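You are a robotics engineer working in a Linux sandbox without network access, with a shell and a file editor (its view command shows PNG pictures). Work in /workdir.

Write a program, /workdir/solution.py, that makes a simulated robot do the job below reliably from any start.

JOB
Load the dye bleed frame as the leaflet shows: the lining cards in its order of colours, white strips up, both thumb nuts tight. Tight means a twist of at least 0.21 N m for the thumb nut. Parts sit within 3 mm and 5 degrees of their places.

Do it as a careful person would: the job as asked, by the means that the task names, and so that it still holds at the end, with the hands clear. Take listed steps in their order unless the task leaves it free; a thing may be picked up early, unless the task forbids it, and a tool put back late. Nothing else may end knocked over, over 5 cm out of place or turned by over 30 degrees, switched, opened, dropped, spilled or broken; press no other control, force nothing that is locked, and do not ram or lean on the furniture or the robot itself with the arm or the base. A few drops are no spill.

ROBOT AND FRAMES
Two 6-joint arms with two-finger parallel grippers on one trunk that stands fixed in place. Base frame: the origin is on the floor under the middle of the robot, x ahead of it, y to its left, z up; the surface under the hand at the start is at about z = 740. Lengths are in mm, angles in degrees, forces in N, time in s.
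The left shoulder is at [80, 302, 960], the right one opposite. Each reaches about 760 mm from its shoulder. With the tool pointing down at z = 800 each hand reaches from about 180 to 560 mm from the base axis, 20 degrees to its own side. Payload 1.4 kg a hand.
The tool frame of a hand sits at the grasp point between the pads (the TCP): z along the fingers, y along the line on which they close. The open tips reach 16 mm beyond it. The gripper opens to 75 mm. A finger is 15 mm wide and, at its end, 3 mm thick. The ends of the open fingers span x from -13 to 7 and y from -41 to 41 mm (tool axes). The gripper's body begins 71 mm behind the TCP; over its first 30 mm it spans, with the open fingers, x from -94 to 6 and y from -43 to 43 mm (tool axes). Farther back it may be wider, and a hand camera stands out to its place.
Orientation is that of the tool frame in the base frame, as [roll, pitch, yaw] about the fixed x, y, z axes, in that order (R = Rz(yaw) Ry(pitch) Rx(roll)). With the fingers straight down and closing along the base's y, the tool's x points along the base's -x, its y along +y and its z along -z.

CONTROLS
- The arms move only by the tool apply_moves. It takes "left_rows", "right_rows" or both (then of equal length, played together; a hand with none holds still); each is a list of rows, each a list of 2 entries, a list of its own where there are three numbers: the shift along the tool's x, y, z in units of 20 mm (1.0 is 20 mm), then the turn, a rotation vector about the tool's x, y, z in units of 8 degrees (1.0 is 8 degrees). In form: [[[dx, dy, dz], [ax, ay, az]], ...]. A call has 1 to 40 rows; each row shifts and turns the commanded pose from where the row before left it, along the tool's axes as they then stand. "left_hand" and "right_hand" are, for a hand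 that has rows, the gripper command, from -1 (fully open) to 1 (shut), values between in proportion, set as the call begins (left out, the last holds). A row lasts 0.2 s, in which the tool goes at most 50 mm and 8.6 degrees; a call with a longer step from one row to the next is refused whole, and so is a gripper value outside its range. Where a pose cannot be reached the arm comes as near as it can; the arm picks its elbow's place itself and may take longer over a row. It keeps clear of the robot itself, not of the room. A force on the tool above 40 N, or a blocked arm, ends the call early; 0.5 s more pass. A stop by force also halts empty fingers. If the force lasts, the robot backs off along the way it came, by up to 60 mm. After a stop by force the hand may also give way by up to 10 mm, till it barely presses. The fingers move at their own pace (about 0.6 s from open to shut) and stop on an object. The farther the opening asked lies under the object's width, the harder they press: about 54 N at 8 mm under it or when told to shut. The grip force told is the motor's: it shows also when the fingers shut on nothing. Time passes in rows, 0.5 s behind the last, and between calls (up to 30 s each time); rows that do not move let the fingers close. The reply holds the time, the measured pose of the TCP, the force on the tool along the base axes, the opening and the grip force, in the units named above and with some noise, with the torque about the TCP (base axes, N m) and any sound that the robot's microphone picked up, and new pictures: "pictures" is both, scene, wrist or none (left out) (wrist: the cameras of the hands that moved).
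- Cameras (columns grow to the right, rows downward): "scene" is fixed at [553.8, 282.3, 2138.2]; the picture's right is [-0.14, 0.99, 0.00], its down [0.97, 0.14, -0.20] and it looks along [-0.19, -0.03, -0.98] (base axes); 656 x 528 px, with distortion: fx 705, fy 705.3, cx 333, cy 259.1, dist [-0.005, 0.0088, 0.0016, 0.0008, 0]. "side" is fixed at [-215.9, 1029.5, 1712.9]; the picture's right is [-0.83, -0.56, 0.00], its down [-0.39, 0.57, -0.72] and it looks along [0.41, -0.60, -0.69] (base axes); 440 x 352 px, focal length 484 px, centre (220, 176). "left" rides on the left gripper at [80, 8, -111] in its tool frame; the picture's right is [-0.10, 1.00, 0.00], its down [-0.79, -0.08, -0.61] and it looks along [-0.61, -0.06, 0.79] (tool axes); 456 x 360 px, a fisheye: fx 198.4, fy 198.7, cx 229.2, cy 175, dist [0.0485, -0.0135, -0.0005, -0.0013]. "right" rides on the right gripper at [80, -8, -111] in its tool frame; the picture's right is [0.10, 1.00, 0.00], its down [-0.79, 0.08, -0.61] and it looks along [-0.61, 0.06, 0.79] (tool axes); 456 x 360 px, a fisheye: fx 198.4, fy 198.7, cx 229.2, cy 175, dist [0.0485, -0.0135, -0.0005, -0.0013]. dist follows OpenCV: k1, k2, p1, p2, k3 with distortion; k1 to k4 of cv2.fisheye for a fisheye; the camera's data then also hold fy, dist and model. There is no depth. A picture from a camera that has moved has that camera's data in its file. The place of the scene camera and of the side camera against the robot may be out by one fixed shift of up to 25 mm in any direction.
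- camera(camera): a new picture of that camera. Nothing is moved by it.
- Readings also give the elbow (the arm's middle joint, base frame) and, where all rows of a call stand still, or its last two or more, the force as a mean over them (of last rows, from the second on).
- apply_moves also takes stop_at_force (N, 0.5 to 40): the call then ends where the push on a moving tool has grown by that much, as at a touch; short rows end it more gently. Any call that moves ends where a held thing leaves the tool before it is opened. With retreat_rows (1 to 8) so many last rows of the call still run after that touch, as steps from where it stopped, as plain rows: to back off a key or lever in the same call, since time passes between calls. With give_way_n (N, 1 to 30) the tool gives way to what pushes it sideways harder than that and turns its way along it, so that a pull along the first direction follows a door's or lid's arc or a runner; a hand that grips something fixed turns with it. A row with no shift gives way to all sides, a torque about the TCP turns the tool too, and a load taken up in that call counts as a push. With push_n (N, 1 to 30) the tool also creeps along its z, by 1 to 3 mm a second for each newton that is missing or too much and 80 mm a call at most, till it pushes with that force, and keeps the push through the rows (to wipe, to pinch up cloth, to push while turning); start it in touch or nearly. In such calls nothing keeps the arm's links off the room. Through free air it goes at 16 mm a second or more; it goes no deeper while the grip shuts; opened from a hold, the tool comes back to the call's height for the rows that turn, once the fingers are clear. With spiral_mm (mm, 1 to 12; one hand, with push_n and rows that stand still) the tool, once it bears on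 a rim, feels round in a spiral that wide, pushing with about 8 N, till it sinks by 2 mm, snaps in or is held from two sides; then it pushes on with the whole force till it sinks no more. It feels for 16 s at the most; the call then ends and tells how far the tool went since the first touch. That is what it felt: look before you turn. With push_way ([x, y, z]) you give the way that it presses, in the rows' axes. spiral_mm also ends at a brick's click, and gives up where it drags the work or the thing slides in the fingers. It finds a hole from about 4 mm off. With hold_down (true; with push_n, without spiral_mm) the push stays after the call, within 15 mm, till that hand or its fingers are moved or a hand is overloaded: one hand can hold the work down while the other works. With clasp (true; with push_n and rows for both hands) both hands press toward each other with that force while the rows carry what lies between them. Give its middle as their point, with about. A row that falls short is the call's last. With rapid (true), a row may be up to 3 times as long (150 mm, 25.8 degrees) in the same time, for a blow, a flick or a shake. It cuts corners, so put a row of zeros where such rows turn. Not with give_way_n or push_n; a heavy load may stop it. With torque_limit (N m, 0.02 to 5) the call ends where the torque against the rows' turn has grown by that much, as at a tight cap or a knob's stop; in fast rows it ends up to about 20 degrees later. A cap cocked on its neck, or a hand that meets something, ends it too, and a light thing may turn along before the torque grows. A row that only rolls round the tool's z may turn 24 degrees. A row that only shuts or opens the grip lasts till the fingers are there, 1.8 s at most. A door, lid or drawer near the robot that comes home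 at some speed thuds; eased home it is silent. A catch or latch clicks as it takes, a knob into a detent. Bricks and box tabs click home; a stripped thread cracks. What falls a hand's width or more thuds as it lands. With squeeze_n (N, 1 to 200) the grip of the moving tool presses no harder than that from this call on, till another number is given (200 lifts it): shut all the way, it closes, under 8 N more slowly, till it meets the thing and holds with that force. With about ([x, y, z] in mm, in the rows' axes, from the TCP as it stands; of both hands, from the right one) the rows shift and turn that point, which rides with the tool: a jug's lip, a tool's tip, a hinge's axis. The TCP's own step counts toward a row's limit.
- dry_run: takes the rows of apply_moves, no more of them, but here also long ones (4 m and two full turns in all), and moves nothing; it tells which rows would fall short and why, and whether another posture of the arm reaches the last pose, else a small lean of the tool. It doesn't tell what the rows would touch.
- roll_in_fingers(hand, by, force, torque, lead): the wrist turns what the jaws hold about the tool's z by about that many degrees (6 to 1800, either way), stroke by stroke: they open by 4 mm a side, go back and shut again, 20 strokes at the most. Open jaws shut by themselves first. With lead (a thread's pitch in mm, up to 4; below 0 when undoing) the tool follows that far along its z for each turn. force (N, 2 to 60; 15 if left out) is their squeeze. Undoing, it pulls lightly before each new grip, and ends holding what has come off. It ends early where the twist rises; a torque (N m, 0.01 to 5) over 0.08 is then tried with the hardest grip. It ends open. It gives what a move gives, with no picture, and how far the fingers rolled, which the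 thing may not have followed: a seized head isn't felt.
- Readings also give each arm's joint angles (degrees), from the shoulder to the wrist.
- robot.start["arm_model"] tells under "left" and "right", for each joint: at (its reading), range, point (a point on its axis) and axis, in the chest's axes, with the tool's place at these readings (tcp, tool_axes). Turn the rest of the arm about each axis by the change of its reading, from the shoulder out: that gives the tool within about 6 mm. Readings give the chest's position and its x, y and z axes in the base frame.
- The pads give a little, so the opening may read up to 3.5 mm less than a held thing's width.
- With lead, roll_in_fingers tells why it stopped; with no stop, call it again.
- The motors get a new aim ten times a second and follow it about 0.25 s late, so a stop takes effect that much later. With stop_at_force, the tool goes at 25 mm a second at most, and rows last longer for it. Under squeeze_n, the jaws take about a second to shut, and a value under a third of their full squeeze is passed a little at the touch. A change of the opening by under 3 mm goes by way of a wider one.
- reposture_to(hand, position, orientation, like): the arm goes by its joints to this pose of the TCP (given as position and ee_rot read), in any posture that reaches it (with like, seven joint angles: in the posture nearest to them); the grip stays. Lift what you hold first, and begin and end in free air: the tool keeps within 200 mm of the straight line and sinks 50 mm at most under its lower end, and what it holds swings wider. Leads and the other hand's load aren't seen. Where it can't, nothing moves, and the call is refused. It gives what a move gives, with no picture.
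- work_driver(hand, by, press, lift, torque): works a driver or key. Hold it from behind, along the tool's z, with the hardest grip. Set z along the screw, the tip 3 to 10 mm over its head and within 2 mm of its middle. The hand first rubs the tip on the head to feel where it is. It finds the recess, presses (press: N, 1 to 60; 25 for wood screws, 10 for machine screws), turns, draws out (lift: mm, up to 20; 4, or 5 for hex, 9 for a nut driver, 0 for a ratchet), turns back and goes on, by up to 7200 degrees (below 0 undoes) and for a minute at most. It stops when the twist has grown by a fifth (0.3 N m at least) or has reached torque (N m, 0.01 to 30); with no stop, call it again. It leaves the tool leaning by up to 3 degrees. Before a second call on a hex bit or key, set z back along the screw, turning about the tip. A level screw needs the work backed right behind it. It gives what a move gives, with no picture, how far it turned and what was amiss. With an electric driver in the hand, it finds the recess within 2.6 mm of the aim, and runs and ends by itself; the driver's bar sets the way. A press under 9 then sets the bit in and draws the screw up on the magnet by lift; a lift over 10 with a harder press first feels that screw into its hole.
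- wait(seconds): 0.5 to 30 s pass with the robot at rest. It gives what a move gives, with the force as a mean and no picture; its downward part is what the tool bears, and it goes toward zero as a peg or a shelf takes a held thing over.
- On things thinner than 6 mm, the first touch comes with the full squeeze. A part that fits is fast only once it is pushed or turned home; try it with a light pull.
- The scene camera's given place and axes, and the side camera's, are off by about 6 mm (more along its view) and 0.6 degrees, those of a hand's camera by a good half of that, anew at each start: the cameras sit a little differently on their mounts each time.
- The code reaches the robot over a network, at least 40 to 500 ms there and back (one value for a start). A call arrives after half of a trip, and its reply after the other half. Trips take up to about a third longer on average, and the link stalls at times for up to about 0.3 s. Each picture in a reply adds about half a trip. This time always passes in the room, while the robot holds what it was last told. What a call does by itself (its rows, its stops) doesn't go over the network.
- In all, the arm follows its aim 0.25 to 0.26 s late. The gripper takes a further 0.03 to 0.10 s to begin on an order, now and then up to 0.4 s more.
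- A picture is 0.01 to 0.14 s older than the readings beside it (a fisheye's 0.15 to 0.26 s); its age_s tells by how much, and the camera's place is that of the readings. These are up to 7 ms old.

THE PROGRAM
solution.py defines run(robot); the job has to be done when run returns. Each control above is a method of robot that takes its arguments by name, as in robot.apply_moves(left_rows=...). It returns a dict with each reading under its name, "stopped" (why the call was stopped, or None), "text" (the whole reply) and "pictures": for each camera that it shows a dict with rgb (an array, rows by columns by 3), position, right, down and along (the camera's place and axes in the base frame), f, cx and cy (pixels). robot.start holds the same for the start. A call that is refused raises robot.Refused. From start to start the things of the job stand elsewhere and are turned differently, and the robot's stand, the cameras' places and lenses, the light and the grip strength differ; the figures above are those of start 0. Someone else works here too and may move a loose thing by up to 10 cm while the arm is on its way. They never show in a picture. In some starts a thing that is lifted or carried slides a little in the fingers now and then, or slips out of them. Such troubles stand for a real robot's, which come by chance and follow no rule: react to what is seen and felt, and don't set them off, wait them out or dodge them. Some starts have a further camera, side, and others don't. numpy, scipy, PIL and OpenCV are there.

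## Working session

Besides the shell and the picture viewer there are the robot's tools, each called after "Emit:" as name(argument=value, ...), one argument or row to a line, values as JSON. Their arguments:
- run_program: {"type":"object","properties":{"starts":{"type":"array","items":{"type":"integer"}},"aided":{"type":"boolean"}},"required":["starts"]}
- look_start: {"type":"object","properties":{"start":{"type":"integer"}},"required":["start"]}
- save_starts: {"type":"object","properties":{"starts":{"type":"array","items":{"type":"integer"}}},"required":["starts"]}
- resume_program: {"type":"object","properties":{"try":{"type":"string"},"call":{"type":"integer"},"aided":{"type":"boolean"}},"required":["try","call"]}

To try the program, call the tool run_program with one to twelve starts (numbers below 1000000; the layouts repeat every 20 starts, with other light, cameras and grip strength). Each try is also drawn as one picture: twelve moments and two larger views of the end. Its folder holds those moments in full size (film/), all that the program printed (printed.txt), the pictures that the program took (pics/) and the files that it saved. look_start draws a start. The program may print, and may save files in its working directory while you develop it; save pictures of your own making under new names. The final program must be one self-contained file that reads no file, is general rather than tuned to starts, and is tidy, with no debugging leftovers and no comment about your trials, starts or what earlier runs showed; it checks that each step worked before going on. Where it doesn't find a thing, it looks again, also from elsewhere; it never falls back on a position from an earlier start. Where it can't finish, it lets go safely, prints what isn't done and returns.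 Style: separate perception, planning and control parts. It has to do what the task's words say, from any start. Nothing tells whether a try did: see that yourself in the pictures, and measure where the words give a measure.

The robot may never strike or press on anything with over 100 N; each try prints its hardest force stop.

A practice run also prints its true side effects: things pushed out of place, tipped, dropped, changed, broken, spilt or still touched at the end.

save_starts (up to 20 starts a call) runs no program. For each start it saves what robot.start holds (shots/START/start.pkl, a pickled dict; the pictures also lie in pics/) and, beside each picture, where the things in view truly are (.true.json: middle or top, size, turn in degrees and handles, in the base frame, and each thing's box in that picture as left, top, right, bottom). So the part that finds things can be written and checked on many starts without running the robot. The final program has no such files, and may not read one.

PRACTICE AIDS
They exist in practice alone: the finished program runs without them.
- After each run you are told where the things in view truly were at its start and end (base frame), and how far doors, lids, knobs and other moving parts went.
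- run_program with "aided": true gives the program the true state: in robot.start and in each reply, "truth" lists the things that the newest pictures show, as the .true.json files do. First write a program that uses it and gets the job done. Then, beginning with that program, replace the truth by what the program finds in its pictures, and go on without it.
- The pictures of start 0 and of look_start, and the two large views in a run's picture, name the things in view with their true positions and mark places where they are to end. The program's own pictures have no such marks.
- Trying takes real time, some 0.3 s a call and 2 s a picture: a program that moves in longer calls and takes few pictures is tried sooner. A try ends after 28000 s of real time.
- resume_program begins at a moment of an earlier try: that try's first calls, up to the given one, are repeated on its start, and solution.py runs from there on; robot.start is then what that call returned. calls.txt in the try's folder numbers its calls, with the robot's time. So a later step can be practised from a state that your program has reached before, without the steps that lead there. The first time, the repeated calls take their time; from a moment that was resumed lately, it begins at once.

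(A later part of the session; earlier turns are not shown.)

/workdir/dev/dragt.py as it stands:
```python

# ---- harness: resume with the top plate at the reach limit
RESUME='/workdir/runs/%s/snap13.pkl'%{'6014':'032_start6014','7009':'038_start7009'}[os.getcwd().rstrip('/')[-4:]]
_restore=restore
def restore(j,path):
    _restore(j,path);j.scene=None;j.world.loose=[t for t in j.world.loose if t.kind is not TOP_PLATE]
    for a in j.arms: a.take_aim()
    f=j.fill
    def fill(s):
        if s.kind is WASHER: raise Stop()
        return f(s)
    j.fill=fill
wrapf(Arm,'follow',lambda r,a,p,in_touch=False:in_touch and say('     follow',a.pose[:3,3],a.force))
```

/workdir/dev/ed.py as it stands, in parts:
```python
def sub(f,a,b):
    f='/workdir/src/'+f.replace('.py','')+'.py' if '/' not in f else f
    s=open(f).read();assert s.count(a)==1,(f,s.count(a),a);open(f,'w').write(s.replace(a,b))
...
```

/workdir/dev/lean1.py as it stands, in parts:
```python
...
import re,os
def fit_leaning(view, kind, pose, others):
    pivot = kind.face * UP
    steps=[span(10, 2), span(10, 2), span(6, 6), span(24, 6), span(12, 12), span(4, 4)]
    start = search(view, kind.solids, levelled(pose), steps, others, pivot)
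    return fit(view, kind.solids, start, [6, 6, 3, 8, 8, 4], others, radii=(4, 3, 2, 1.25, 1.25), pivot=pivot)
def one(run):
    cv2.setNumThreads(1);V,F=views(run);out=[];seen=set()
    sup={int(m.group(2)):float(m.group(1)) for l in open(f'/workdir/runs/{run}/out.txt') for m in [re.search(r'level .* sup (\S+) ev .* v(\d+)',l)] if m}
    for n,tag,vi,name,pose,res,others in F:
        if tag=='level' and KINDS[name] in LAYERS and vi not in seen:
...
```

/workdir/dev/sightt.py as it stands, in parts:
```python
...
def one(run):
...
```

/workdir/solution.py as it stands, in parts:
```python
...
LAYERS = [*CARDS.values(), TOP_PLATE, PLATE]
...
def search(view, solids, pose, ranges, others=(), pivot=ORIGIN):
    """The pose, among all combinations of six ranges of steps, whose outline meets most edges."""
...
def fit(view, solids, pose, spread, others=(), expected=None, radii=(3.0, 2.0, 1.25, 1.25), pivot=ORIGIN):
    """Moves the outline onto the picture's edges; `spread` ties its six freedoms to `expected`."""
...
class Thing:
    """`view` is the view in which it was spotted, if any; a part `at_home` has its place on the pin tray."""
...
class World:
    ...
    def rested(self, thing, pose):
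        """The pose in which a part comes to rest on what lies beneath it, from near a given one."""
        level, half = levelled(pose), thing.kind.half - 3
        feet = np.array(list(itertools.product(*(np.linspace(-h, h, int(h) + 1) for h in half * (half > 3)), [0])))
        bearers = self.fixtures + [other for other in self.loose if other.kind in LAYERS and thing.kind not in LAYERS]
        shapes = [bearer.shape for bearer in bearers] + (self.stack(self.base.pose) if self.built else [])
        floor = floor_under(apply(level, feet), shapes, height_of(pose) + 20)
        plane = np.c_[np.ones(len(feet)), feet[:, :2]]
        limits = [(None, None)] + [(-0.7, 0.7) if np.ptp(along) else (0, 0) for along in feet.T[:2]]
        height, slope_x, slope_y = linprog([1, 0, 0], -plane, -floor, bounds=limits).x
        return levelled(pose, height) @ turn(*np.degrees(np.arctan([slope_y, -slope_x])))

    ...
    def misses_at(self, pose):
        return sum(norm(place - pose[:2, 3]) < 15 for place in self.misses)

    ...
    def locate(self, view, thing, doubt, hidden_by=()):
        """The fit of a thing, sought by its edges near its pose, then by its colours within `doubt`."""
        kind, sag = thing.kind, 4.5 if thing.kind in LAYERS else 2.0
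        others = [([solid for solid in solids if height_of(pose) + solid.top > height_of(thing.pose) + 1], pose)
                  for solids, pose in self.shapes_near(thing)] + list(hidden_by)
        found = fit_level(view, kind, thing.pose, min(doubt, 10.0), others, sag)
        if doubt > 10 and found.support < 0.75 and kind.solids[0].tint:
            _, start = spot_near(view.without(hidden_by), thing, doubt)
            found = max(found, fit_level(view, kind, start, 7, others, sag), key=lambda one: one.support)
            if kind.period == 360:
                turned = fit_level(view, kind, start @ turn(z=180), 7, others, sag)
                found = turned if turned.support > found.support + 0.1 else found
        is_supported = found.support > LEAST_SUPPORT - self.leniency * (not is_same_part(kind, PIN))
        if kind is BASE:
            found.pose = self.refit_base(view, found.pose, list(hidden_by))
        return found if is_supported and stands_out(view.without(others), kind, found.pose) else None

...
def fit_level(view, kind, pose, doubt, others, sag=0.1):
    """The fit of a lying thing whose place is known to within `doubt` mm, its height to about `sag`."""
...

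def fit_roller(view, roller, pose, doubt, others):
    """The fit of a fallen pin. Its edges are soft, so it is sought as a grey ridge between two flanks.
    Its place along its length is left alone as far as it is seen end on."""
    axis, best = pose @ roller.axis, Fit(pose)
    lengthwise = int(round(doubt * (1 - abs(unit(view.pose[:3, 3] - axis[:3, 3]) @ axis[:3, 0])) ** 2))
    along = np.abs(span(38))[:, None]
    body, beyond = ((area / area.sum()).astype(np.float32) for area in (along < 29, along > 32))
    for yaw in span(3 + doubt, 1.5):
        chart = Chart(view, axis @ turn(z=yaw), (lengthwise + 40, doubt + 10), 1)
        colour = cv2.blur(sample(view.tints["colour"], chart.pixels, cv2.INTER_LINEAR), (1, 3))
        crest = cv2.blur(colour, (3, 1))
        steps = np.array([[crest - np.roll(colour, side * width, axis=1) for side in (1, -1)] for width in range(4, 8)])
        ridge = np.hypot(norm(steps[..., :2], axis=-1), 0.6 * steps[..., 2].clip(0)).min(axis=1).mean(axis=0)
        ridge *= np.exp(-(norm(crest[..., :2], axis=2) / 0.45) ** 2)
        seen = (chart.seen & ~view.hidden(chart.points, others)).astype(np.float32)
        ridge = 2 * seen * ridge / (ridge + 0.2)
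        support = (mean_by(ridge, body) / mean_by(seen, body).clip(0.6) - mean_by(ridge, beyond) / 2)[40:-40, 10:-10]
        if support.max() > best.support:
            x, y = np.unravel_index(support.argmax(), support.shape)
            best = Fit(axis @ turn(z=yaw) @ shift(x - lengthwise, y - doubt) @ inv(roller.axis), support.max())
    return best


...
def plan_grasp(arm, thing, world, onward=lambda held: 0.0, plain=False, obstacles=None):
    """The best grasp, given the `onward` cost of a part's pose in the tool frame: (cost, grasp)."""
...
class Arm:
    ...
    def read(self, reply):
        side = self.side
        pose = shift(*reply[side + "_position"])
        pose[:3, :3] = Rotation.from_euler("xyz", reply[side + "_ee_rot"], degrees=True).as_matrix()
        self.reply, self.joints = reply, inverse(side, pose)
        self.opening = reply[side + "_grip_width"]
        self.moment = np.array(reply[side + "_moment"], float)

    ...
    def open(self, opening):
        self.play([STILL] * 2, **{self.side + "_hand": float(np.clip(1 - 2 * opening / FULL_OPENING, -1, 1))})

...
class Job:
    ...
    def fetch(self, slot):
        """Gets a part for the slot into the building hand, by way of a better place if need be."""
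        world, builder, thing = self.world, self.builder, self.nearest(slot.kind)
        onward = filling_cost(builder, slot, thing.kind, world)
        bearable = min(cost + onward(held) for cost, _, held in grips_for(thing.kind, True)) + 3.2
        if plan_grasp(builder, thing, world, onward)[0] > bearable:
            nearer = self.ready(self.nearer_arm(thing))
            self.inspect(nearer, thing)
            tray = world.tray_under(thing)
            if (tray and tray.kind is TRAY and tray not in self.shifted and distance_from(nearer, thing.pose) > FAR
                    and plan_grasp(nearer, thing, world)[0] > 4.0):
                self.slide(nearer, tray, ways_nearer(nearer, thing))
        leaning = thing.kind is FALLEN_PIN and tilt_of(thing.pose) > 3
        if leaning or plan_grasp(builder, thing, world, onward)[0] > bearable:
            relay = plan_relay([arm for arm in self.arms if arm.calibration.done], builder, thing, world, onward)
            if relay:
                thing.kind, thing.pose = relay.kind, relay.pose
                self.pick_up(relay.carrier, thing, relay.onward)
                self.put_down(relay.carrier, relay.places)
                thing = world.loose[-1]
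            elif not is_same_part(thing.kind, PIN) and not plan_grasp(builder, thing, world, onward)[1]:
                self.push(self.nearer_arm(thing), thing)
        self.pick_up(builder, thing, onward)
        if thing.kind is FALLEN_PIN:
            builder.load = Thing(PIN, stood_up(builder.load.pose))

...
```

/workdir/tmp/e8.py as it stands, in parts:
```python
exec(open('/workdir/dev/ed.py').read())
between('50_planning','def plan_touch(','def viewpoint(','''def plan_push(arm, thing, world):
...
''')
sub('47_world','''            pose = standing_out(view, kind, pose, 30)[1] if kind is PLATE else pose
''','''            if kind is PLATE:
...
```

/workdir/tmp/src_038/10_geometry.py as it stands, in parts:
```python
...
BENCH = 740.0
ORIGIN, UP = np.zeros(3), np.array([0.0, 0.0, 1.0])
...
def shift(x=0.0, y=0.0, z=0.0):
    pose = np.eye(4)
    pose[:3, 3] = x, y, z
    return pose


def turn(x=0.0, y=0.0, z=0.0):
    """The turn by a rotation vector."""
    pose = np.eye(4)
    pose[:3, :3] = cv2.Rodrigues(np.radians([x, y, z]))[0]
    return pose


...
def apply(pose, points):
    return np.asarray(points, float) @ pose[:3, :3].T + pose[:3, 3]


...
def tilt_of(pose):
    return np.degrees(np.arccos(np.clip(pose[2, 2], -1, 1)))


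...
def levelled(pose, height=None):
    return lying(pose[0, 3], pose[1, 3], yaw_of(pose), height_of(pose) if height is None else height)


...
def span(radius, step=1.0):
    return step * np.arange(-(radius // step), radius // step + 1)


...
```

```bash
cd /workdir; cat src/50_planning.py
```

```text
# ======================================================================================
# Planning: grips, placements, viewpoints and routes that are within reach and clear of things.
# Options are compared by their cost; an option that cannot be done costs infinitely much.
# ======================================================================================

LEAST_MARGIN, LEAST_GAP, TIP_CLEARANCE, ROUTE_GAP = 1.5, 1.0, 2.5, 15.0
FINGERTIP, MOST_LEAN, STANDING_COST = 15.7, 50.0, 8.0
LEAN_COSTS = {lean: (abs(lean - 14) / 22) ** 3 for lean in range(-10, 41, 5)}
PARKED = np.array([-85.0, -5.0, 100.0, 75.0, 90.0, 0.0])
SURROUNDINGS = [([Block(1500, 4000, BENCH - 30, BENCH, x=950), Block(256, 874, 783, 848, x=51)]
                 + [Rod(45, 848, 1020, SHOULDER[0], sign * SHOULDER[1]) for sign in (1, -1)], np.eye(4))]


class Handling:
    """How a kind of part is gripped: the fingertips' height over its underside, the most that it may
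    be tilted sideways while it is put in, the squeeze, how much wider than it the fingers open, and
    the choice of leans and of places along it."""

    def __init__(self, tips, most_tilt=0.0, squeeze=200.0, spare=15.0, leans=None, offsets=(0.0,)):
        self.tips, self.most_tilt, self.squeeze, self.spare = tips, most_tilt, squeeze, spare
        self.leans, self.offsets = leans or LEAN_COSTS, offsets


HANDLING = {PIN: Handling(39.0), PLATE: Handling(-1.5, 10.0), TOP_PLATE: Handling(0.0, 8.0), WASHER: Handling(-2.5),
            NUT: Handling(6.5), RAIL: Handling(2.0),
            PIN_BY_ENDS: Handling(-0.5, leans={-20: 1.5, -10: 1, 0: 0.5, 15: 0.5, 30: 1}, offsets=span(4.5, 1.5)),
            FALLEN_PIN: Handling(-0.5, spare=9.0, leans={-30: 1.5, -15: 1, 0: 0.3, 15: 0, 30: 0.6, 43: 2},
                                 offsets=(-22.0, -18.0, -9.0, 0.0, 9.0, 22.0)),
            **{card: Handling(-3.0, 10.0, squeeze=8.0) for card in CARDS.values()}}


class Gate:
    """A height at which a part's underside passes into something, and its corners that must pass."""

    def __init__(self, height, along=0.0, across=0.0):
        self.height, self.across = height, across
        self.corners = np.array([(x, y, 0.0) for x in (along, -along) for y in (across, -across)])


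class Slot:
    """A part's seat on the base, and the gates on its way there."""

    def __init__(self, kind, place, height, gates):
        self.kind, self.seat, self.gates = kind, shift(*place, height), gates

    def shape(self, deck):
        return self.kind.solids, deck @ self.seat


def assembly(colours):
    """The slots in the order in which the leaflet fills them."""
    slots, height = [Slot(PIN, hole, HOLE_FLOOR, [Gate(DECK)]) for hole in HOLES], DECK
    between_studs, between_pins = Gate(STUD_TOP, STUDS[0][0]), Gate(PIN_TOP, HOLES[0][0], PLATE.width / 2)
    for kind in [layer for colour in colours for layer in (PLATE, CARDS[colour])] + [PLATE]:
        slots.append(Slot(kind, (0, 0), height, [between_studs, between_pins]))
        height += kind.face
    slots.append(Slot(TOP_PLATE, (0, 0), height, [between_studs]))
    for kind, beneath in ((WASHER, TOP_PLATE), (NUT, WASHER)):
        height += beneath.face
        slots += [Slot(kind, stud, height, [Gate(STUD_TOP)]) for stud in STUDS]
    return slots


@functools.lru_cache
def hand_spheres(opening):
    """The hand as rows (x, y, z, radius) in the tool frame."""
    levels = [-71.0, -49.0, -30.0, -15.6, -7.0, 12.8, FINGERTIP]
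    back, front = [-94, -68.6, -42.7, -29.4, -21.5, -5.3, -4.6], [9, 9, 8.7, 8.5, 8.2, 7.5, 5.8]
    thick = [25, 20, 12, 6.3, 5.4, 3, 3]
    finger = []
    for z in np.r_[FINGERTIP:-40:-3.5, -45:-71:-6]:
        xs, ys = (np.linspace(start, end, int((end - start) / (4 if z > -40 else 8)) + 2) for start, end in (
            (np.interp(z, levels, back), np.interp(z, levels, front)), (0.0, np.interp(z, levels, thick))))
        finger += [(x, opening / 2 + y, z, 0) for x in xs for y in ys if x in xs[[0, -1]] or y in ys[[0, -1]]]
    body = [(x, y, -85, 14) for x in range(-84, 0, 16) for y in span(32, 16)]
    wrist = [(WRIST_IN_TOOL[0], 0, z, 38) for z in range(-120, -260, -25)]
    camera = [(x, 0, -122, 14) for x in range(0, 70, 14)] + [(86, 0, -116, 22)]
    return np.vstack([finger, np.multiply(finger, [1, -1, 1, 1]), body, wrist, camera])


def part_spheres(kind):
    body = kind.solids[0]
    if kind.is_round:
        return np.array([(0, 0, z, body.radius) for z in np.linspace(min(body.radius, kind.face / 2), kind.face, 8)])
    return (grid(*body.high[:2], 7.0).reshape(-1, 3) + body.top / 2 * UP)[:, [0, 1, 2, 2]]


def moved_spheres(pose, spheres):
    return np.c_[apply(pose, spheres[:, :3]), spheres[:, 3]]


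def fingertips(opening):
    return np.array([(x, sign * (opening / 2 + 1.5), FINGERTIP) for x in (5.8, -4.6) for sign in (1, -1)])


def opening_for(kind):
    return min(FULL_OPENING, kind.width + HANDLING[kind].spare)


class Obstacles:
    """The solids of some shapes and of the robot's surroundings, in the base frame."""

    def __init__(self, shapes):
        solids = [(solid, pose) for group, pose in SURROUNDINGS + shapes for solid in group if solid.planes is not None]
        corners = [apply(pose, solid.corners()) for solid, pose in solids]
        self.low, self.high = np.array([c.min(axis=0) for c in corners]), np.array([c.max(axis=0) for c in corners])
        self.planes = [(solid.planes * [1, 1, 1, -1]) @ inv(pose) for solid, pose in solids]

    def gap(self, spheres, pose, above=-np.inf, enough=25.0):
        """The least distance from the spheres to the solids that reach above some height."""
        points, radii = apply(pose, spheres[:, :3]).T.copy(), spheres[:, 3]
        low, high = (points - radii).min(axis=1) - enough, (points + radii).max(axis=1) + enough
        near = np.all((self.low < high) & (self.high > low), axis=1) & (self.high[:, 2] > above)
        return min([enough] + [((planes[:, :3] @ points + planes[:, 3:]).max(axis=0) - radii).min()
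                               for planes in itertools.compress(self.planes, near)])


def strain(arm, poses):
    """The cost of working near the ends of the arm's reach."""
    margin = min(joint_margin(arm.calibration.joints(pose)) for pose in poses)
    return 4 / margin if margin > LEAST_MARGIN else np.inf


def tightness(obstacles, tool, openings, doubt=0.0):
    """The cost of bringing the hand near to things, other than those beneath its fingertips."""
    level = apply(tool, fingertips(openings[0]))[:, 2].min() + 0.6
    gap = min(obstacles.gap(hand_spheres(opening), tool, level) for opening in openings) - doubt
    return 5 / gap if gap > LEAST_GAP else np.inf


def cheapest(options, further, patience=np.inf):
    """The best of (cost, option) pairs; `further` gives an option's remaining cost and its plan."""
    best = np.inf, None
    for cost, option in sorted(options, key=lambda pair: pair[0]):
        if cost >= best[0] or patience <= 0:
            break
        more, plan = further(*option)
        patience -= more < np.inf
        if cost + more < best[0]:
            best = cost + more, plan
    return best


def yaws_for(kind):
    return np.arange(0.0, 360.0, kind.period or 15.0)


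def grip_on(kind, lean, offset=0.0, side=0.0):
    """The tool's pose in the frame of a part that it grips."""
    attitude = pointing(0, lean, side)
    higher_tip = apply(attitude, fingertips(kind.width))[:, 2].reshape(2, 2).min(axis=0).max()
    middle = apply(attitude, [1 + 0.07 * lean, 0, FINGERTIP - 3])
    return shift(offset - middle[0], -middle[1], HANDLING[kind].tips - higher_tip) @ attitude


class Grasp:
    """A way to pick a thing up: the turn of its frame, and the tool's pose in the turned frame."""

    def __init__(self, yaw, grip):
        self.yaw, self.grip = yaw, grip

    def tool(self, thing, world):
        """The tool's pose, and by how much it had to be raised to keep the fingertips off the floor."""
        tool = thing.pose @ turn(z=self.yaw) @ self.grip
        tips, floor = self.footing(tool, thing, world)
        rise = max(0.0, np.max(BENCH + floor - tips[:, 2] - np.repeat([0.0, 2.5], 4)))
        return shift(z=rise) @ tool, rise

    @staticmethod
    def footing(tool, thing, world):
        """The fingertips, shut and open, and the height of the floor beneath them."""
        tips = apply(tool, np.vstack([fingertips(thing.kind.width), fingertips(opening_for(thing.kind))]))
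        return tips, floor_under(tips, world.shapes_near(thing), height_of(thing.pose) + 2)


@functools.lru_cache
def grips_for(kind, plain):
    """Rows (cost, grip, the part's pose in the tool frame if the grip had no sideways tilt)."""
    leans, offsets, sides = HANDLING[kind].leans, HANDLING[kind].offsets, [0.0]
    if kind in LAYERS and not plain:
        offsets, sides = span(8, 8), span(12, 2)
    return [(leans[lean] + abs(offset) / 30 + abs(side) / 8 + (side / 7) ** 2,
             grip_on(kind, lean, offset, side), inv(grip_on(kind, lean, offset)))
            for lean, offset, side in itertools.product(leans, offsets, sides)]


def remembered(cost):
    """A function of a pose that is worked out once for each pose."""
    known = functools.lru_cache(None)(lambda numbers: cost(np.reshape(numbers, (4, 4))))
    return lambda pose: known(tuple(pose.ravel()))


def plan_grasp(arm, thing, world, onward=lambda held: 0.0, plain=False, obstacles=None):
    """The best grasp, given the `onward` cost of a part's pose in the tool frame: (cost, grasp)."""
    kind, obstacles = thing.kind, obstacles or Obstacles(world.shapes(but=thing))

    def further(grasp):
        tool = thing.pose @ turn(z=grasp.yaw) @ grasp.grip
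        cost = strain(arm, [tool, shift(z=22) @ tool])
        if cost < np.inf:
            tool, rise = grasp.tool(thing, world)
            overlap = kind.face - HANDLING[kind].tips - rise
            cost += 3 / overlap if overlap > 2.2 else np.inf
            cost += 3 * (rise > 0 and np.ptp(grasp.footing(tool, thing, world)[1]) > 1)
            cost += tightness(obstacles, tool, [kind.width, opening_for(kind)])
        return cost, grasp

    return cheapest([(cost + onward(held), (Grasp(yaw, grip),)) for cost, grip, held in grips_for(kind, plain)
                     for yaw in yaws_for(kind)], further)


class Placement:
    """A way to put a held part in: its attitude on the seat, and the height of its release."""

    def __init__(self, attitude, drop):
        self.attitude, self.drop = attitude, drop


def plan_placement(arm, kind, held, seat, rise, obstacles, most=0.0):
    """The best placement of a part that comes down from `rise` mm above, tilted by so much at most.
    The fingertips stay clear of what is beneath, or they would drag it along as they open."""
    options = []
    tips = apply(inv(held), fingertips(kind.width) + TIP_CLEARANCE * UP)
    lowest = np.vstack([tips] + [solid.corners() for solid in kind.solids])
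    for yaw, side in itertools.product(yaws_for(kind), span(most, 2)):
        attitude = turn(z=yaw) @ turn(x=side)
        tool, drop = seat @ attitude @ inv(held), 0.5 - apply(attitude, lowest)[:, 2].min()
        cost = abs(side) / (most + 1) * 3 + strain(arm, [shift(z=drop) @ tool, shift(z=rise + drop) @ tool])
        options.append((cost, (attitude, tool, drop)))

    def further(attitude, tool, least):
        return cheapest([(0.15 * extra, (least + extra,)) for extra in (0, 2, 4, 6, 8, 11)], lambda drop: (
            tightness(obstacles, shift(z=drop) @ tool, [kind.width + 8]), Placement(attitude, drop)))

    return cheapest(options, further)


def plan_filling(arm, slot, held, world, obstacles):
    seat = world.base.pose @ slot.seat
    return plan_placement(arm, slot.kind, held, seat, slot.gates[0].height + 6 - height_of(seat),
                          obstacles, HANDLING[slot.kind].most_tilt)


def filling_cost(arm, slot, kind, world):
    """The cost of filling a slot with a kind of part, as a function of its pose in the tool frame.
    A fallen pin that cannot go in as it is held can still be stood on the bench and gripped anew."""
    obstacles = Obstacles(world.shapes())

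    def cost(held):
        if kind is not FALLEN_PIN:
            return plan_filling(arm, slot, held, world, obstacles)[0]
        if abs(inv(held)[0, 3]) < 15 or tilt_of(stood_up(held)) < 180 - MOST_LEAN:
            return np.inf
        return min(plan_filling(arm, slot, stood_up(held), world, obstacles)[0], STANDING_COST)

    return remembered(cost)


def distance_from(arm, pose):
    return norm(pose[:2, 3] - arm.shoulder[:2])


def facing(arm, point):
    """The level frame at a point whose x leads away from an arm's shoulder."""
    outward = point - arm.shoulder
    return shift(*point) @ turn(z=np.degrees(np.arctan2(outward[1], outward[0])))


def resting_places(kind, world, carrier, taker, onward, count=25):
    """Free places on the bench or on rails from which `taker` can go on with a part: (cost, (seat,))."""
    obstacles, body = Obstacles(world.shapes()), part_spheres(kind)
    spots = [(shift(*point), np.arange(0.0, 180.0, 180.0 if kind.is_round else 22.5), 1.0)
             for point in (BENCH_MIDDLE + grid(*BENCH_EXTENT, 20.0)).reshape(-1, 3)
             if depth_within(world.outline, point) > kind.solids[0].reach + 12]
    spots += [(tray.pose @ shift(along, row, RAIL_TOP), [0.0], 0.0) for tray in world.trays for row in TRAY_ROWS
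              for along in span(92 - kind.solids[0].reach, 20) if tray.kind is TRAY and kind in LAYERS]
    options, places, core = [], [], np.array([[0, 0, 2, kind.width / 2]])
    for spot_pose, yaws, cost in spots:
        far = np.array([distance_from(arm, spot_pose) for arm in (carrier, taker)])
        if far.max() < 630 and obstacles.gap(core, spot_pose, spot_pose[2, 3] + 1) > 8:
            options += [(cost + np.sum(((far - 360) / 170) ** 4), spot_pose @ turn(z=yaw)) for yaw in yaws]
    for cost, seat in sorted(options, key=lambda option: option[0]):
        room = obstacles.gap(body, seat, seat[2, 3] + 1)
        if room > 8 and len(places) < count:
            cost += 12 / room + plan_grasp(taker, Thing(kind, seat), world, onward, True, obstacles)[0]
            places += [(cost, (seat,))] * bool(cost < np.inf)
    return places


def plan_rest(arm, kind, held, places, obstacles):
    """Where and how to put a held part down: (cost, (seat, placement))."""
    def further(seat):
        cost, placement = plan_placement(arm, kind, held, seat, 15, obstacles)
        return cost, (seat, placement)

    return cheapest(places, further, patience=6)


class Relay:
    """A way to take a part to one of some places, gripped as a `kind` whose frame is `turned`."""

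    def __init__(self, carrier, thing, world, places, kind, turned):
        self.carrier, self.kind, self.pose = carrier, kind, thing.pose @ turned
        self.places = [(cost, (seat @ turned,)) for cost, (seat,) in places]
        obstacles = Obstacles(world.shapes(but=thing))
        self.onward = remembered(lambda held: plan_rest(carrier, kind, held, self.places, obstacles)[0] / 2)
        self.cost = plan_grasp(carrier, Thing(kind, self.pose), world, self.onward, obstacles=obstacles)[0]


def plan_relay(carriers, taker, thing, world, onward):
    """The best way to take a part to where `taker` can pick it up well, or None."""
    ways = [(thing.kind, np.eye(4))] + [(PIN_BY_ENDS, turn(z=90))] * (thing.kind is FALLEN_PIN)
    relays = []
    for carrier in carriers:
        places = resting_places(thing.kind, world, carrier, taker, onward)
        relays += [Relay(carrier, thing, world, places, *way) for way in ways]
    best = min(relays, key=lambda relay: relay.cost)
    return best if best.cost < np.inf else None


def ways_nearer(arm, thing):
    """Shifts that bring a thing nearer to an arm, the best first."""
    inward = -facing(arm, thing.pose[:3, 3])[:3, 0]
    return [apply(turn(z=angle), length * inward) for length in (70, 50) for angle in (0, 15, -15, 30, -30, 45, -45)]


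def plan_slide(arm, tray, ways, world):
    """How to slide a tray by the first of some shifts that has room: (rail, grasp, shift), or None."""
    riders = [tray] + world.lying_on(tray)
    others = Obstacles([shape for shape in world.shapes() if not any(shape[1] is rider.pose for rider in riders)])
    rim = np.insert(tray.kind.solids[0].outline(1000 * UP)[::4, :3], 3, 0, axis=1)
    free = [way for way in ways
            if all(others.gap(rim, shift(*share * way) @ tray.pose, BENCH + 1) > 5 for share in (0.35, 0.7, 1.0))]
    obstacles = Obstacles(world.shapes(but=tray))

    def further(rail):
        cost, grasp = plan_grasp(arm, rail, world, plain=True, obstacles=obstacles)
        if grasp:
            cost += strain(arm, [shift(*free[0]) @ grasp.tool(rail, world)[0]])
        return cost, (rail, grasp, free[0])

    rails = [(np.hypot(along, across / 3) / 40, (Thing(RAIL, tray.pose @ shift(along, across, TRAY_FLOOR)),))
             for along in span(75, 25) for across in RAILS]
    return cheapest(rails, further)[1] if free else None


def plan_push(arm, thing, world):
    """How to push a part by the middle of a side to where it can be gripped, or else nearer: the first and
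    the last pose of the shut fingers, or None. On the first stretch it may ride up on a tray or take it along."""
    kind, shapes, options = thing.kind, world.shapes(but=thing), []
    obstacles, firm = Obstacles(shapes), Obstacles([shape for shape in shapes if shape[0] is not TRAY.solids])
    core = part_spheres(kind) * [1, 1, 1, 0]
    for side, tip in itertools.product(np.vstack([np.eye(3)[:2], -np.eye(3)[:2]]), range(10, 50, 10)):
        way, point = -levelled(thing.pose)[:3, :3] @ side, apply(thing.pose, side * np.r_[kind.half + 15, 0])
        point[2] = BENCH + floor_under(point + grid(9, 9, 3).reshape(-1, 3), shapes, height_of(thing.pose) + 2).max()
        first = facing(arm, point) @ turn(y=-tip) @ pointing() @ shift(z=-FINGERTIP)
        cost = tip / 40 + tightness(obstacles, shift(z=3) @ first, [0.0]) + strain(arm, [first, shift(z=15) @ first])
        for length in range(10, 170, 10):
            pose, last = shift(*length * way) @ thing.pose, shift(*(length + 8) * way) @ first
            in_the_way = firm if length <= 50 else obstacles
            more = strain(arm, [last]) + tightness(in_the_way, shift(z=3) @ last, [0.0])
            if cost + more == np.inf or in_the_way.gap(core, pose) < 0:
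                break
            if length >= 40 and depth_within(world.outline, pose[:3, 3]) > 60:
                options.append((cost + more + (distance_from(arm, pose) + length / 2) / 50, (pose, first, last)))

    @remembered
    def grip_cost(pose):
        return plan_grasp(arm, Thing(kind, world.rested(thing, pose)), world, plain=True, obstacles=obstacles)[0]

    return cheapest(options, lambda pose, *tools: (min(grip_cost(pose), 20.0), tools))[1]


def viewpoint(arm, target, yaw, lean, distance, obstacles):
    """Joint angles for a look at a point, tipped outward as far as reach requires; or None."""
    for tip in range(0, 55, 5):
        tool = facing(arm, target) @ turn(y=-tip) @ pointing(yaw, lean) @ shift(-10, 0, -distance)
        joints = arm.calibration.joints(tool)
        if joint_margin(joints) > 2 * LEAST_MARGIN and obstacles.gap(hand_spheres(FULL_OPENING), tool) > 20:
            return joints
    return None


def raised(arm, joints, rise):
    """Joint angles that lift the tool: straight up if it reaches there, else by the shoulder."""
    tool = arm.calibration.tool(joints)
    upright = arm.calibration.joints(shift(z=rise) @ tool)
    if joint_margin(upright) > min(LEAST_MARGIN, joint_margin(joints)) - 1e-3:
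        return upright
    return joints + np.eye(6)[1] * rise / arm.calibration.effects(joints, tool[:3, 3])[2, 1]


def plan_route(arm, goal, spheres, obstacles):
    """Joint angles, one for each row, that lead to the goal at the lowest level that is clear."""
    ends = [arm.joints, goal]
    tools = [arm.calibration.tool(joints) for joints in ends]
    heights = [np.min(apply(tool, spheres[:, :3])[:, 2] - spheres[:, 3]) - BENCH for tool in tools]
    gaps = np.array([obstacles.gap(spheres, tool) for tool in tools])
    best_slack, best = -np.inf, None
    for level in (0, 40, 65, 90, 115, 145, 190, 250):
        first, last = (raised(arm, joints, max(0.0, level - height)) for joints, height in zip(ends, heights))
        path, slack = [], np.inf
        for start, end in ((ends[0], first), (first, last), (last, goal)):
            length = norm((arm.calibration.tool(end) - arm.calibration.tool(start))[:3, 3])
            rows = int(np.ceil(max(length / 28, np.abs(end - start).max() / 5.5) - 0.01))
            path += list(np.linspace(start, end, rows + 1)[1:])
        for joints in path[:-1]:
            tool = arm.calibration.tool(joints)
            wanted = np.min(gaps - 1.5 + 0.15 * norm([(tool - end)[:3, 3] for end in tools], axis=1))
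            slack = min(slack, obstacles.gap(spheres, tool) - min(ROUTE_GAP, wanted))
            if slack < best_slack:
                break
        if slack > best_slack:
            best_slack, best = slack, path or [goal]
        if slack >= 0:
            break
    return best


def plan_stroke(arm, nut, world):
    """The best stroke about a nut with a given pose: (cost, (grip, first turn, last turn))."""
    obstacles, strokes = Obstacles([world.leaflet.shape]), []
    for cost, grip, _ in grips_for(NUT, True):
        tools = [nut @ turn(z=yaw) @ grip for yaw in range(0, 360, 5)]
        costs = 2 * [strain(arm, [tool, shift(z=25) @ tool]) + tightness(obstacles, tool, [opening_for(NUT)], 5)
                     for tool in tools]
        strokes += [(cost + 60 / length + max(costs[last:last + length + 1]), (grip, 5.0 * (last + length), 5.0 * last))
                    for length in range(8, 41, 4) for last in range(len(tools))]
    return min(strokes, key=lambda stroke: stroke[0])
```

```bash
cd /workdir; ls runs | tail -5; cut -c1-200 runs/039_start7009/out.txt | head -70; cat dev/snap.py; grep -n "def fit\b\|def search\|def fit(" -A22 src/40_edges.py | head -90
```

```text
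038_start7013
038_start7014
038_start7016
038_start7018
039_start7009
1177.9 #642 survey [('tray', 445, -92, 0), ('tray', 457, 487, 0), ('base', 588, 188, 0), ('pin t', 452, 227, 0), ('washe', 425, 255, 12), ('washe', 429, 195, 12), ('top p', 561, -90, 12), ('thumb', 59
1177.9 #643 === FILL 13 top plate
1186.8 #645     level top plate [ 2.44  2.03 -7.46  0.42 -0.32 -4.18] sup 0.30 ev -25 z 4.5 v002
1186.8 #645     level top plate [ 2.6  -8.08 -7.58  0.42 -0.34  0.87] sup 0.30 ev -25 z 4.4 v003
1186.8 #645 !!! TROUBLE the top plate is not where it was
1188.5 #646      follow [538.94 -96.71 857.19] [-0.5  0.6 -1. ]
1193.9 #647 survey [('tray', 445, -92, 0), ('tray', 457, 487, 0), ('base', 588, 188, 0), ('pin t', 452, 227, 0), ('washe', 425, 255, 12), ('washe', 429, 195, 12), ('top p', 561, -90, 12), ('thumb', 59
1193.9 #648 === FILL 13 top plate
1202.6 #650     level top plate [ 2.29  1.56 -7.79  0.5  -0.38 -4.  ] sup 0.28 ev -28 z 4.2 v005
1202.6 #650     level top plate [ 2.55 -7.24 -6.32  0.43 -0.27  0.63] sup 0.28 ev -28 z 5.7 v006
1202.6 #650 !!! TROUBLE the top plate is not where it was
1204.3 #651      follow [534.67 -99.06 858.89] [-2.2 -1.6 -1. ]
1209.8 #652 survey [('tray', 445, -92, 0), ('tray', 457, 487, 0), ('base', 588, 188, 0), ('pin t', 452, 227, 0), ('washe', 426, 255, 12), ('washe', 429, 196, 12), ('top p', 561, -90, 12), ('thumb', 59
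1209.8 #653 === FILL 13 top plate
1218.4 #655     level top plate [ 2.54  1.95 -7.46  0.37 -0.37 -3.89] sup 0.26 ev -32 z 4.5 v008
1218.4 #655     level top plate [ 2.7  -7.38 -6.69  0.26 -0.15  0.59] sup 0.26 ev -35 z 5.3 v009
1218.4 #655 !!! TROUBLE the top plate is not where it was
1220.3 #656      follow [540.44 -95.39 858.57] [ 3.   1.7 -1. ]
1225.8 #657 survey [('tray', 445, -92, 0), ('tray', 457, 487, 0), ('base', 588, 188, 0), ('pin t', 452, 227, 0), ('washe', 425, 255, 12), ('washe', 429, 195, 12), ('top p', 561, -90, 12), ('thumb', 59
1225.8 #658 === FILL 13 top plate
1234.4 #660     level top plate [ 2.58  2.59 -6.72  0.23 -0.14 -4.44] sup 0.31 ev -24 z 5.3 v011
1234.4 #660     level top plate [ 2.64 -7.38 -6.63  0.24 -0.17  0.61] sup 0.30 ev -25 z 5.4 v012
1234.4 #660 !!! TROUBLE the top plate is not where it was
1236.1 #661      follow [540.36 -96.59 864.39] [-2.7 -1.  -0.7]
1241.5 #662 survey [('tray', 445, -92, 0), ('tray', 457, 487, 0), ('base', 588, 188, 0), ('pin t', 452, 227, 0), ('washe', 425, 255, 12), ('washe', 429, 195, 12), ('thumb', 596, 315, 0), ('thumb', 333
1241.5 #663 === FILL 13 top plate
1250.5 #666     level base [ 0.26  0.1  -1.03  0.12 -0.57  0.1 ] sup 0.91 ev 59 z -1.0 v014
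1250.5 #666     seated top plate [-1.    0.78 10.93  0.86  0.58  0.44] sup 0.31 ev -13 z 69.9 v015
1250.5 #666   NOT FILLED
1254.5 #668     level base [ 2.24 -0.64 -1.3   0.19  0.01  0.03] sup 0.96 ev 84 z -1.3 v016
1254.5 #668     seated top plate [ 1.81 -0.78 18.43 -2.4   0.58  0.33] sup 0.31 ev -19 z 77.1 v017
1254.5 #668   NOT FILLED
1260.6 #670     level base [-4.07 -0.01 -0.55 -0.11 -0.09 -0.4 ] sup 0.98 ev 80 z -0.6 v018
1260.6 #670     seated top plate [ 0.24  0.82 -3.73  2.3   1.09  0.16] sup 0.30 ev -23 z 55.7 v019
1260.6 #670   NOT FILLED
1260.6 #670 RETRIEVE
1260.6 #670   suspects []
1264.5 #672   seek top plate [] v020
1275.6 #675   seek top plate [array([ 546.38, -108.82])] v021
1279.6 #677     level top plate [ 8.35  9.27 14.84 -0.19  0.11  0.78] sup 0.47 ev 21 z 26.8 v022
1279.6 #677     level top plate [ 2.43 -7.06 -6.9   0.48 -0.73  1.76] sup 0.37 ev -13 z 5.1 v023
1279.6 #677     level tray [ 2.81 12.01 -0.2  -0.06  0.23 -0.06] sup 0.64 ev 115 z -0.2 v024
1279.6 #677     level tray [ 0.4   0.63 -0.12 -0.22  0.56  0.66] sup 0.46 ev 37 z -0.1 v025
1279.6 #677 pick right top plate [ 536.81 -100.8   752.  ]
1285.3 #679     level top plate [ 5.97 -8.37  0.52  0.04 -0.12 -0.27] sup 0.32 ev -9 z 12.5 v026
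1285.3 #679     level top plate [  7.66   0.2  -11.38   0.07  -0.11   4.5 ] sup 0.52 ev 32 z 0.6 v027
1285.3 #679     level tray [-2.32  0.1  -0.14  0.16  0.08 -0.23] sup 0.57 ev 222 z -0.1 v028
1285.3 #679     level tray [-1.42  9.64 -0.37 -0.15  0.    0.53] sup 0.39 ev -34 z -0.4 v029
1285.3 #679 !!! TROUBLE the top plate cannot be gripped
1288.1 #680      follow [ 538.76 -102.49  856.08] [-5.2 -0.4 -0.7]
1293.8 #681 survey [('tray', 442, -92, 0), ('tray', 457, 487, 0), ('base', 588, 188, 0), ('pin t', 452, 227, 0), ('washe', 426, 255, 12), ('washe', 429, 195, 12), ('thumb', 596, 315, 0), ('thumb', 333
1293.8 #682 === FILL 13 top plate
1302.7 #685     level base [ 0.46 -0.23 -1.15 -0.07 -0.42  0.06] sup 0.88 ev 57 z -1.1 v031
1302.7 #685     seated top plate [-0.69  0.92 11.26 -1.46  0.77  0.47] sup 0.34 ev -10 z 70.1 v032
1302.7 #685   NOT FILLED
1306.6 #687     level base [ 2.07 -0.1  -1.31  0.31  0.17  0.08] sup 0.97 ev 83 z -1.3 v033
1306.6 #687     seated top plate [-1.1  -1.45 18.02 -0.78 -0.14  0.69] sup 0.29 ev -21 z 76.7 v034
1306.6 #687   NOT FILLED
1312.8 #689     level base [-3.75 -0.39 -0.18 -0.16 -0.09 -0.4 ] sup 0.98 ev 77 z -0.2 v035
1312.8 #689     seated top plate [ 0.13  1.18 -2.68  2.8   1.58  0.23] sup 0.29 ev -23 z 57.1 v036
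1312.8 #689   NOT FILLED
1312.8 #689 RETRIEVE
1312.8 #689   suspects []
1316.8 #691   seek top plate [] v037
1327.9 #694   seek top plate [array([ 546.5 , -114.93])] v038
1331.6 #696     level top plate [ 4.7   9.11 14.37 -0.07  0.1   1.45] sup 0.46 ev 15 z 26.4 v039
1331.6 #696     level top plate [ 2.97 -6.34 -5.53  0.45 -0.79  1.83] sup 0.35 ev -19 z 6.5 v040
1331.6 #696 pick right top plate [ 537.28 -110.46  752.  ]
1337.1 #698     level top plate [ 8.25 -8.89  2.87 -0.06 -0.07 -0.24] sup 0.33 ev -9 z 14.9 v041
1337.1 #698     level top plate [ 10.06   0.76 -11.22   0.05   0.01   4.58] sup 0.52 ev 30 z 0.8 v042
exec(open('/workdir/dev/lib.py').read())
KINDS={k.name:k for k in [BASE,PIN,FALLEN_PIN,PIN_BY_ENDS,PLATE,TOP_PLATE,WASHER,NUT,TRAY,PIN_TRAY,LEAFLET,RAIL]+list(CARDS.values())}
class R:
    start=start(0)
    class Refused(Exception): pass
def job(run,n):
    d=pickle.load(open(f'/workdir/runs/{run}/snap%02d.pkl'%n,'rb'));j=Job(R());w=j.world;T=lambda t:Thing(KINDS[t[0]],t[1],at_home=t[2] if len(t)>2 else t[0] in('pin','washer'))
    for a,s in zip(j.arms,d['arms']): a.calibration.__dict__.update(s.pop('cal'));a.__dict__.update(s)
    j.scene_error=d['err'];w.outline=d['outline'];w.leaflet=T(d['leaflet']);w.fixtures=[T(t) for t in d['fixtures']];w.loose=[T(t) for t in d['loose']];w.built=[(KINDS[k],s) for k,s in d['built']];j.call=d['call']
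    return j
SLOTS=assembly(list(CARDS))
def describe(g):
    t=g.grip[:3,:3];return 'yaw %.0f lean %.0f side %.0f off %.0f'%(g.yaw,np.degrees(np.arcsin(t[0,2])),np.degrees(np.arcsin(t[2,1])),g.grip[0,3])
def view_of(v):
    return View(v[2],v[3],hand_mask(v[2],v[4],v[5]))
def views(run): return pickle.load(open(f'/workdir/runs/{run}/views.pkl','rb'))
148:def search(view, solids, pose, ranges, others=(), pivot=ORIGIN):
149-    """The pose, among all combinations of six ranges of steps, whose outline meets most edges."""
150-    outline = visible_outline(view, solids, pose, others)
151-    if len(outline) < 6:
152-        return pose
153-    outline = outline[::1 + len(outline) // 150]
154-    _, normals = in_picture(view, outline, pose)
155-    smooth = cv2.GaussianBlur(np.sqrt(view.light), (0, 0), 0.9)
156-    slopes = [cv2.Sobel(smooth, cv2.CV_32F, *order, scale=1 / 8) for order in ((1, 0), (0, 1))]
157-    shifts = np.array(list(itertools.product(*ranges[:3])), float)
158-    best_score, best = -np.inf, pose
159-    for turns in itertools.product(*ranges[3:]):
160-        turned = motion(np.r_[ORIGIN, turns], pivot)
161-        pixels = view.project(apply(pose, apply(turned, outline[:, :3])[None] + shifts[:, None]))
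162-        du, dv = (sample(slope, pixels, cv2.INTER_LINEAR) for slope in slopes)
163-        across = du * normals[:, :1] + dv * normals[:, 1:]
164-        along = du * normals[:, 1:] - dv * normals[:, :1]
165-        size = norm(across, axis=2) * (across.sum(axis=2) * outline[:, 6] <= 0)
166-        size = (size - norm(along, axis=2)).clip(0)
167-        scores = (size / (size + 0.04) * view.shows(pixels)).mean(axis=1)
168-        if scores.max() > best_score:
169-            best_score, best = scores.max(), pose @ shift(*shifts[scores.argmax()]) @ turned
170-    return best
--
181:def fit(view, solids, pose, spread, others=(), expected=None, radii=(3.0, 2.0, 1.25, 1.25), pivot=ORIGIN):
182-    """Moves the outline onto the picture's edges; `spread` ties its six freedoms to `expected`."""
183-    expected = pose if expected is None else expected
184-    stiffness = np.diag(1 / np.square(np.asarray(spread, float)))
185-    for radius in radii:
186-        outline = visible_outline(view, solids, pose, others)
187-        if len(outline) < 6:
188-            return Fit(pose)
189-        pixels, normals = in_picture(view, outline, pose)
190-        effects = np.column_stack([
191-            ((view.project(apply(pose @ motion(step, pivot), outline[:, :3])) - pixels) * normals).sum(axis=1)
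192-            for step in 0.01 * np.eye(6)]) / 0.01
193-        offsets, strengths = view.edges(pixels, normals, outline[:, 6], radius)
194-        strayed, change, rows = as_step(inv(expected) @ pose, pivot), np.zeros(6), np.arange(len(outline))
195-        for scale in radius * np.array([0.7, 0.5, 0.35, 0.35]):
196-            misses = offsets - (effects @ change)[:, None]
197-            chosen = (np.sqrt(strengths) * np.exp(-(misses / radius) ** 2)).argmax(axis=1)
198-            miss, strength = misses[rows, chosen], strengths[rows, chosen]
199-            weights = strength / (strength + 0.04) / (1 + (miss / scale) ** 2) ** 2 / EDGE_NOISE ** 2
200-            information = effects.T @ (weights[:, None] * effects)
201-            change = np.linalg.solve(information + stiffness,
202-                                     effects.T @ (weights * offsets[rows, chosen]) - stiffness @ strayed)
203-        pose = pose @ motion(change, pivot)
```

```bash
cd /workdir; cat dev/ed.py; cat > /tmp/e1.py <<'EOF'
exec(open('/workdir/dev/ed.py').read())
sub('47_world','''            if kind.period == 360:
                turned = fit_level(view, kind, start @ turn(z=180), 7, others, sag)
                found = turned if turned.support > found.support + 0.1 else found
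''','''            if kind.period == 360:
                turned = fit_level(view, kind, start @ turn(z=180), 7, others, sag)
                found = turned if turned.support > found.support + 0.1 else found
            if kind in LAYERS and found.support < 0.65:
                leaning = fit_leaning(view, kind, start, others)
                found = leaning if leaning.support > max(0.65, found.support + 0.15) else found
''')
sub('47_world','''def fit_roller(view, roller''','''def fit_leaning(view, kind, pose, others):
    """The fit of a layer that may lean on something."""
    pivot = kind.face * UP
    steps = [span(10, 2), span(10, 2), span(6, 6), span(24, 6), span(12, 12), span(4, 4)]
    start = search(view, kind.solids, levelled(pose), steps, others, pivot)
    return fit(view, kind.solids, start, [6, 6, 3, 8, 8, 4], others, radii=(4, 3, 2, 1.25, 1.25), pivot=pivot)


def fit_roller(view, roller''')
sub('47_world','''        """The pose in which a part comes to rest on what lies beneath it, from near a given one."""
''','''        """The pose in which a part comes to rest on what lies beneath it, from near a given one.
        A layer that clearly leans keeps its tilt."""
''')
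sub('47_world','''        plane = np.c_[np.ones(len(feet)), feet[:, :2]]
''','''        if thing.kind in LAYERS and tilt_of(pose) > 8:
            return shift(z=np.max(BENCH + floor - apply(pose, feet)[:, 2])) @ pose
        plane = np.c_[np.ones(len(feet)), feet[:, :2]]
''')
sub('50_planning','''        return plan_grasp(arm, Thing(kind, world.rested(thing, pose)), world, plain=True, obstacles=obstacles)[0]
''','''        pushed = Thing(kind, world.rested(thing, levelled(pose)))
        return plan_grasp(arm, pushed, world, plain=True, obstacles=obstacles)[0]
''')
sub('70_job','''        if plan_grasp(builder, thing, world, onward)[0] > bearable:
            nearer = self.ready''','''        doubtful = thing.kind in LAYERS and world.misses_at(thing.pose)
        if doubtful or plan_grasp(builder, thing, world, onward)[0] > bearable:
            nearer = self.ready''')
EOF
python3 /tmp/e1.py; grep -n "def levelled" -A8 src/10_geometry.py; grep -n "def tilt_of" -A4 src/10_geometry.py; ./mk.sh 99; cat dev/dragt.py >> solution.py
```

```text
def sub(f,a,b):
    f='/workdir/src/'+f.replace('.py','')+'.py' if '/' not in f else f
    s=open(f).read();assert s.count(a)==1,(f,s.count(a),a);open(f,'w').write(s.replace(a,b))
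def between(f,a,b,new):
    f='/workdir/src/'+f.replace('.py','')+'.py' if '/' not in f else f
    s=open(f).read();assert s.count(a)==1,(f,s.count(a),a);i=s.index(a);j=s.index(b,i+len(a)) if b else len(s);open(f,'w').write(s[:i]+new+s[j:])
63:def levelled(pose, height=None):
64-    return lying(pose[0, 3], pose[1, 3], yaw_of(pose), height_of(pose) if height is None else height)
65-
66-
67-def wrap(angle, period=360.0):
68-    return (angle + period / 2) % period - period / 2
69-
70-
71-def span(radius, step=1.0):
55:def tilt_of(pose):
56-    return np.degrees(np.arccos(np.clip(pose[2, 2], -1, 1)))
57-
58-
59-def height_of(pose):
```

Emit:
resume_program(
  try="038_start7009",
  call=696,
)

```text
start 7009: the program ran to its end; ended at 1530 s after 214 calls; force stops 0; side effects: none; picture: runs/040_start7009/film.png
truly, at the start (base frame, mm): frame base middle [595.0, 193.0, 783.0], turned 89.0 degrees; red lining card middle [493.0, -117.0, 753.0], turned -88.0 degrees; acrylic plate middle [441.0, 424.0, 755.0], turned -72.0 degrees; green lining card middle [388.0, -11.0, 753.0], turned -88.0 degrees; acrylic plate middle [408.0, 529.0, 755.0], turned -72.0 degrees; yellow lining card middle [488.0, -7.0, 753.0], turned -88.0 degrees; acrylic plate middle [536.0, 454.0, 755.0], turned -72.0 degrees; acrylic plate middle [631.0, 484.0, 755.0], turned -72.0 degrees; purple lining card middle [393.0, -121.0, 753.0], turned -88.0 degrees; guide pin middle [479.0, 300.0, 774.0], turned -87.0 degrees; guide pin middle [481.0, 256.0, 774.0], turned -87.0 degrees; guide pin middle [484.0, 212.0, 774.0], turned -87.0 degrees; acrylic plate middle [503.0, 559.0, 755.0], turned -72.0 degrees; guide pin middle [486.0, 168.0, 774.0], turned -87.0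 degrees; brass washer middle [434.0, 261.0, 753.0], turned -87.0 degrees; brass washer middle [437.0, 201.0, 753.0], turned -87.0 degrees
truly, at the end (base frame, mm): frame base middle [596.0, 193.0, 783.0], turned 89.0 degrees; red lining card middle [596.0, 194.0, 765.0], turned -91.0 degrees; acrylic plate middle [597.0, 194.0, 761.0], turned 90.0 degrees; acrylic plate middle [596.0, 194.0, 770.0], turned 89.0 degrees; acrylic plate middle [595.0, 194.0, 778.0], turned 89.0 degrees; acrylic plate middle [597.0, 193.0, 796.0], turned -91.0 degrees; guide pin middle [561.0, 221.0, 774.0], turned -1.0 degrees; guide pin middle [631.0, 220.0, 774.0], turned -15.0 degrees; guide pin middle [560.0, 167.0, 774.0], turned -14.0 degrees; acrylic plate middle [596.0, 194.0, 787.0], turned 89.0 degrees; guide pin middle [630.0, 166.0, 774.0], turned -122.0 degrees; brass washer middle [434.0, 261.0, 753.0], turned -87.0 degrees; brass washer middle [437.0, 201.0, 753.0], turned -87.0 degrees; pressure plate middle [595.0, 193.0, 803.0], turned -91.0 degrees; thumb nut middle [604.0, 319.0, 748.0], turned -155.0 degrees; thumb nut middle [343.0, 300.0, 748.0], turned 123.0 degrees
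Trouble: the top plate is not where it was.
Trouble: the top plate is not where it was.
Trouble: the top plate is not where it was.
Trouble: the top plate does not sit right.
Trouble: the top plate does not sit right.
```

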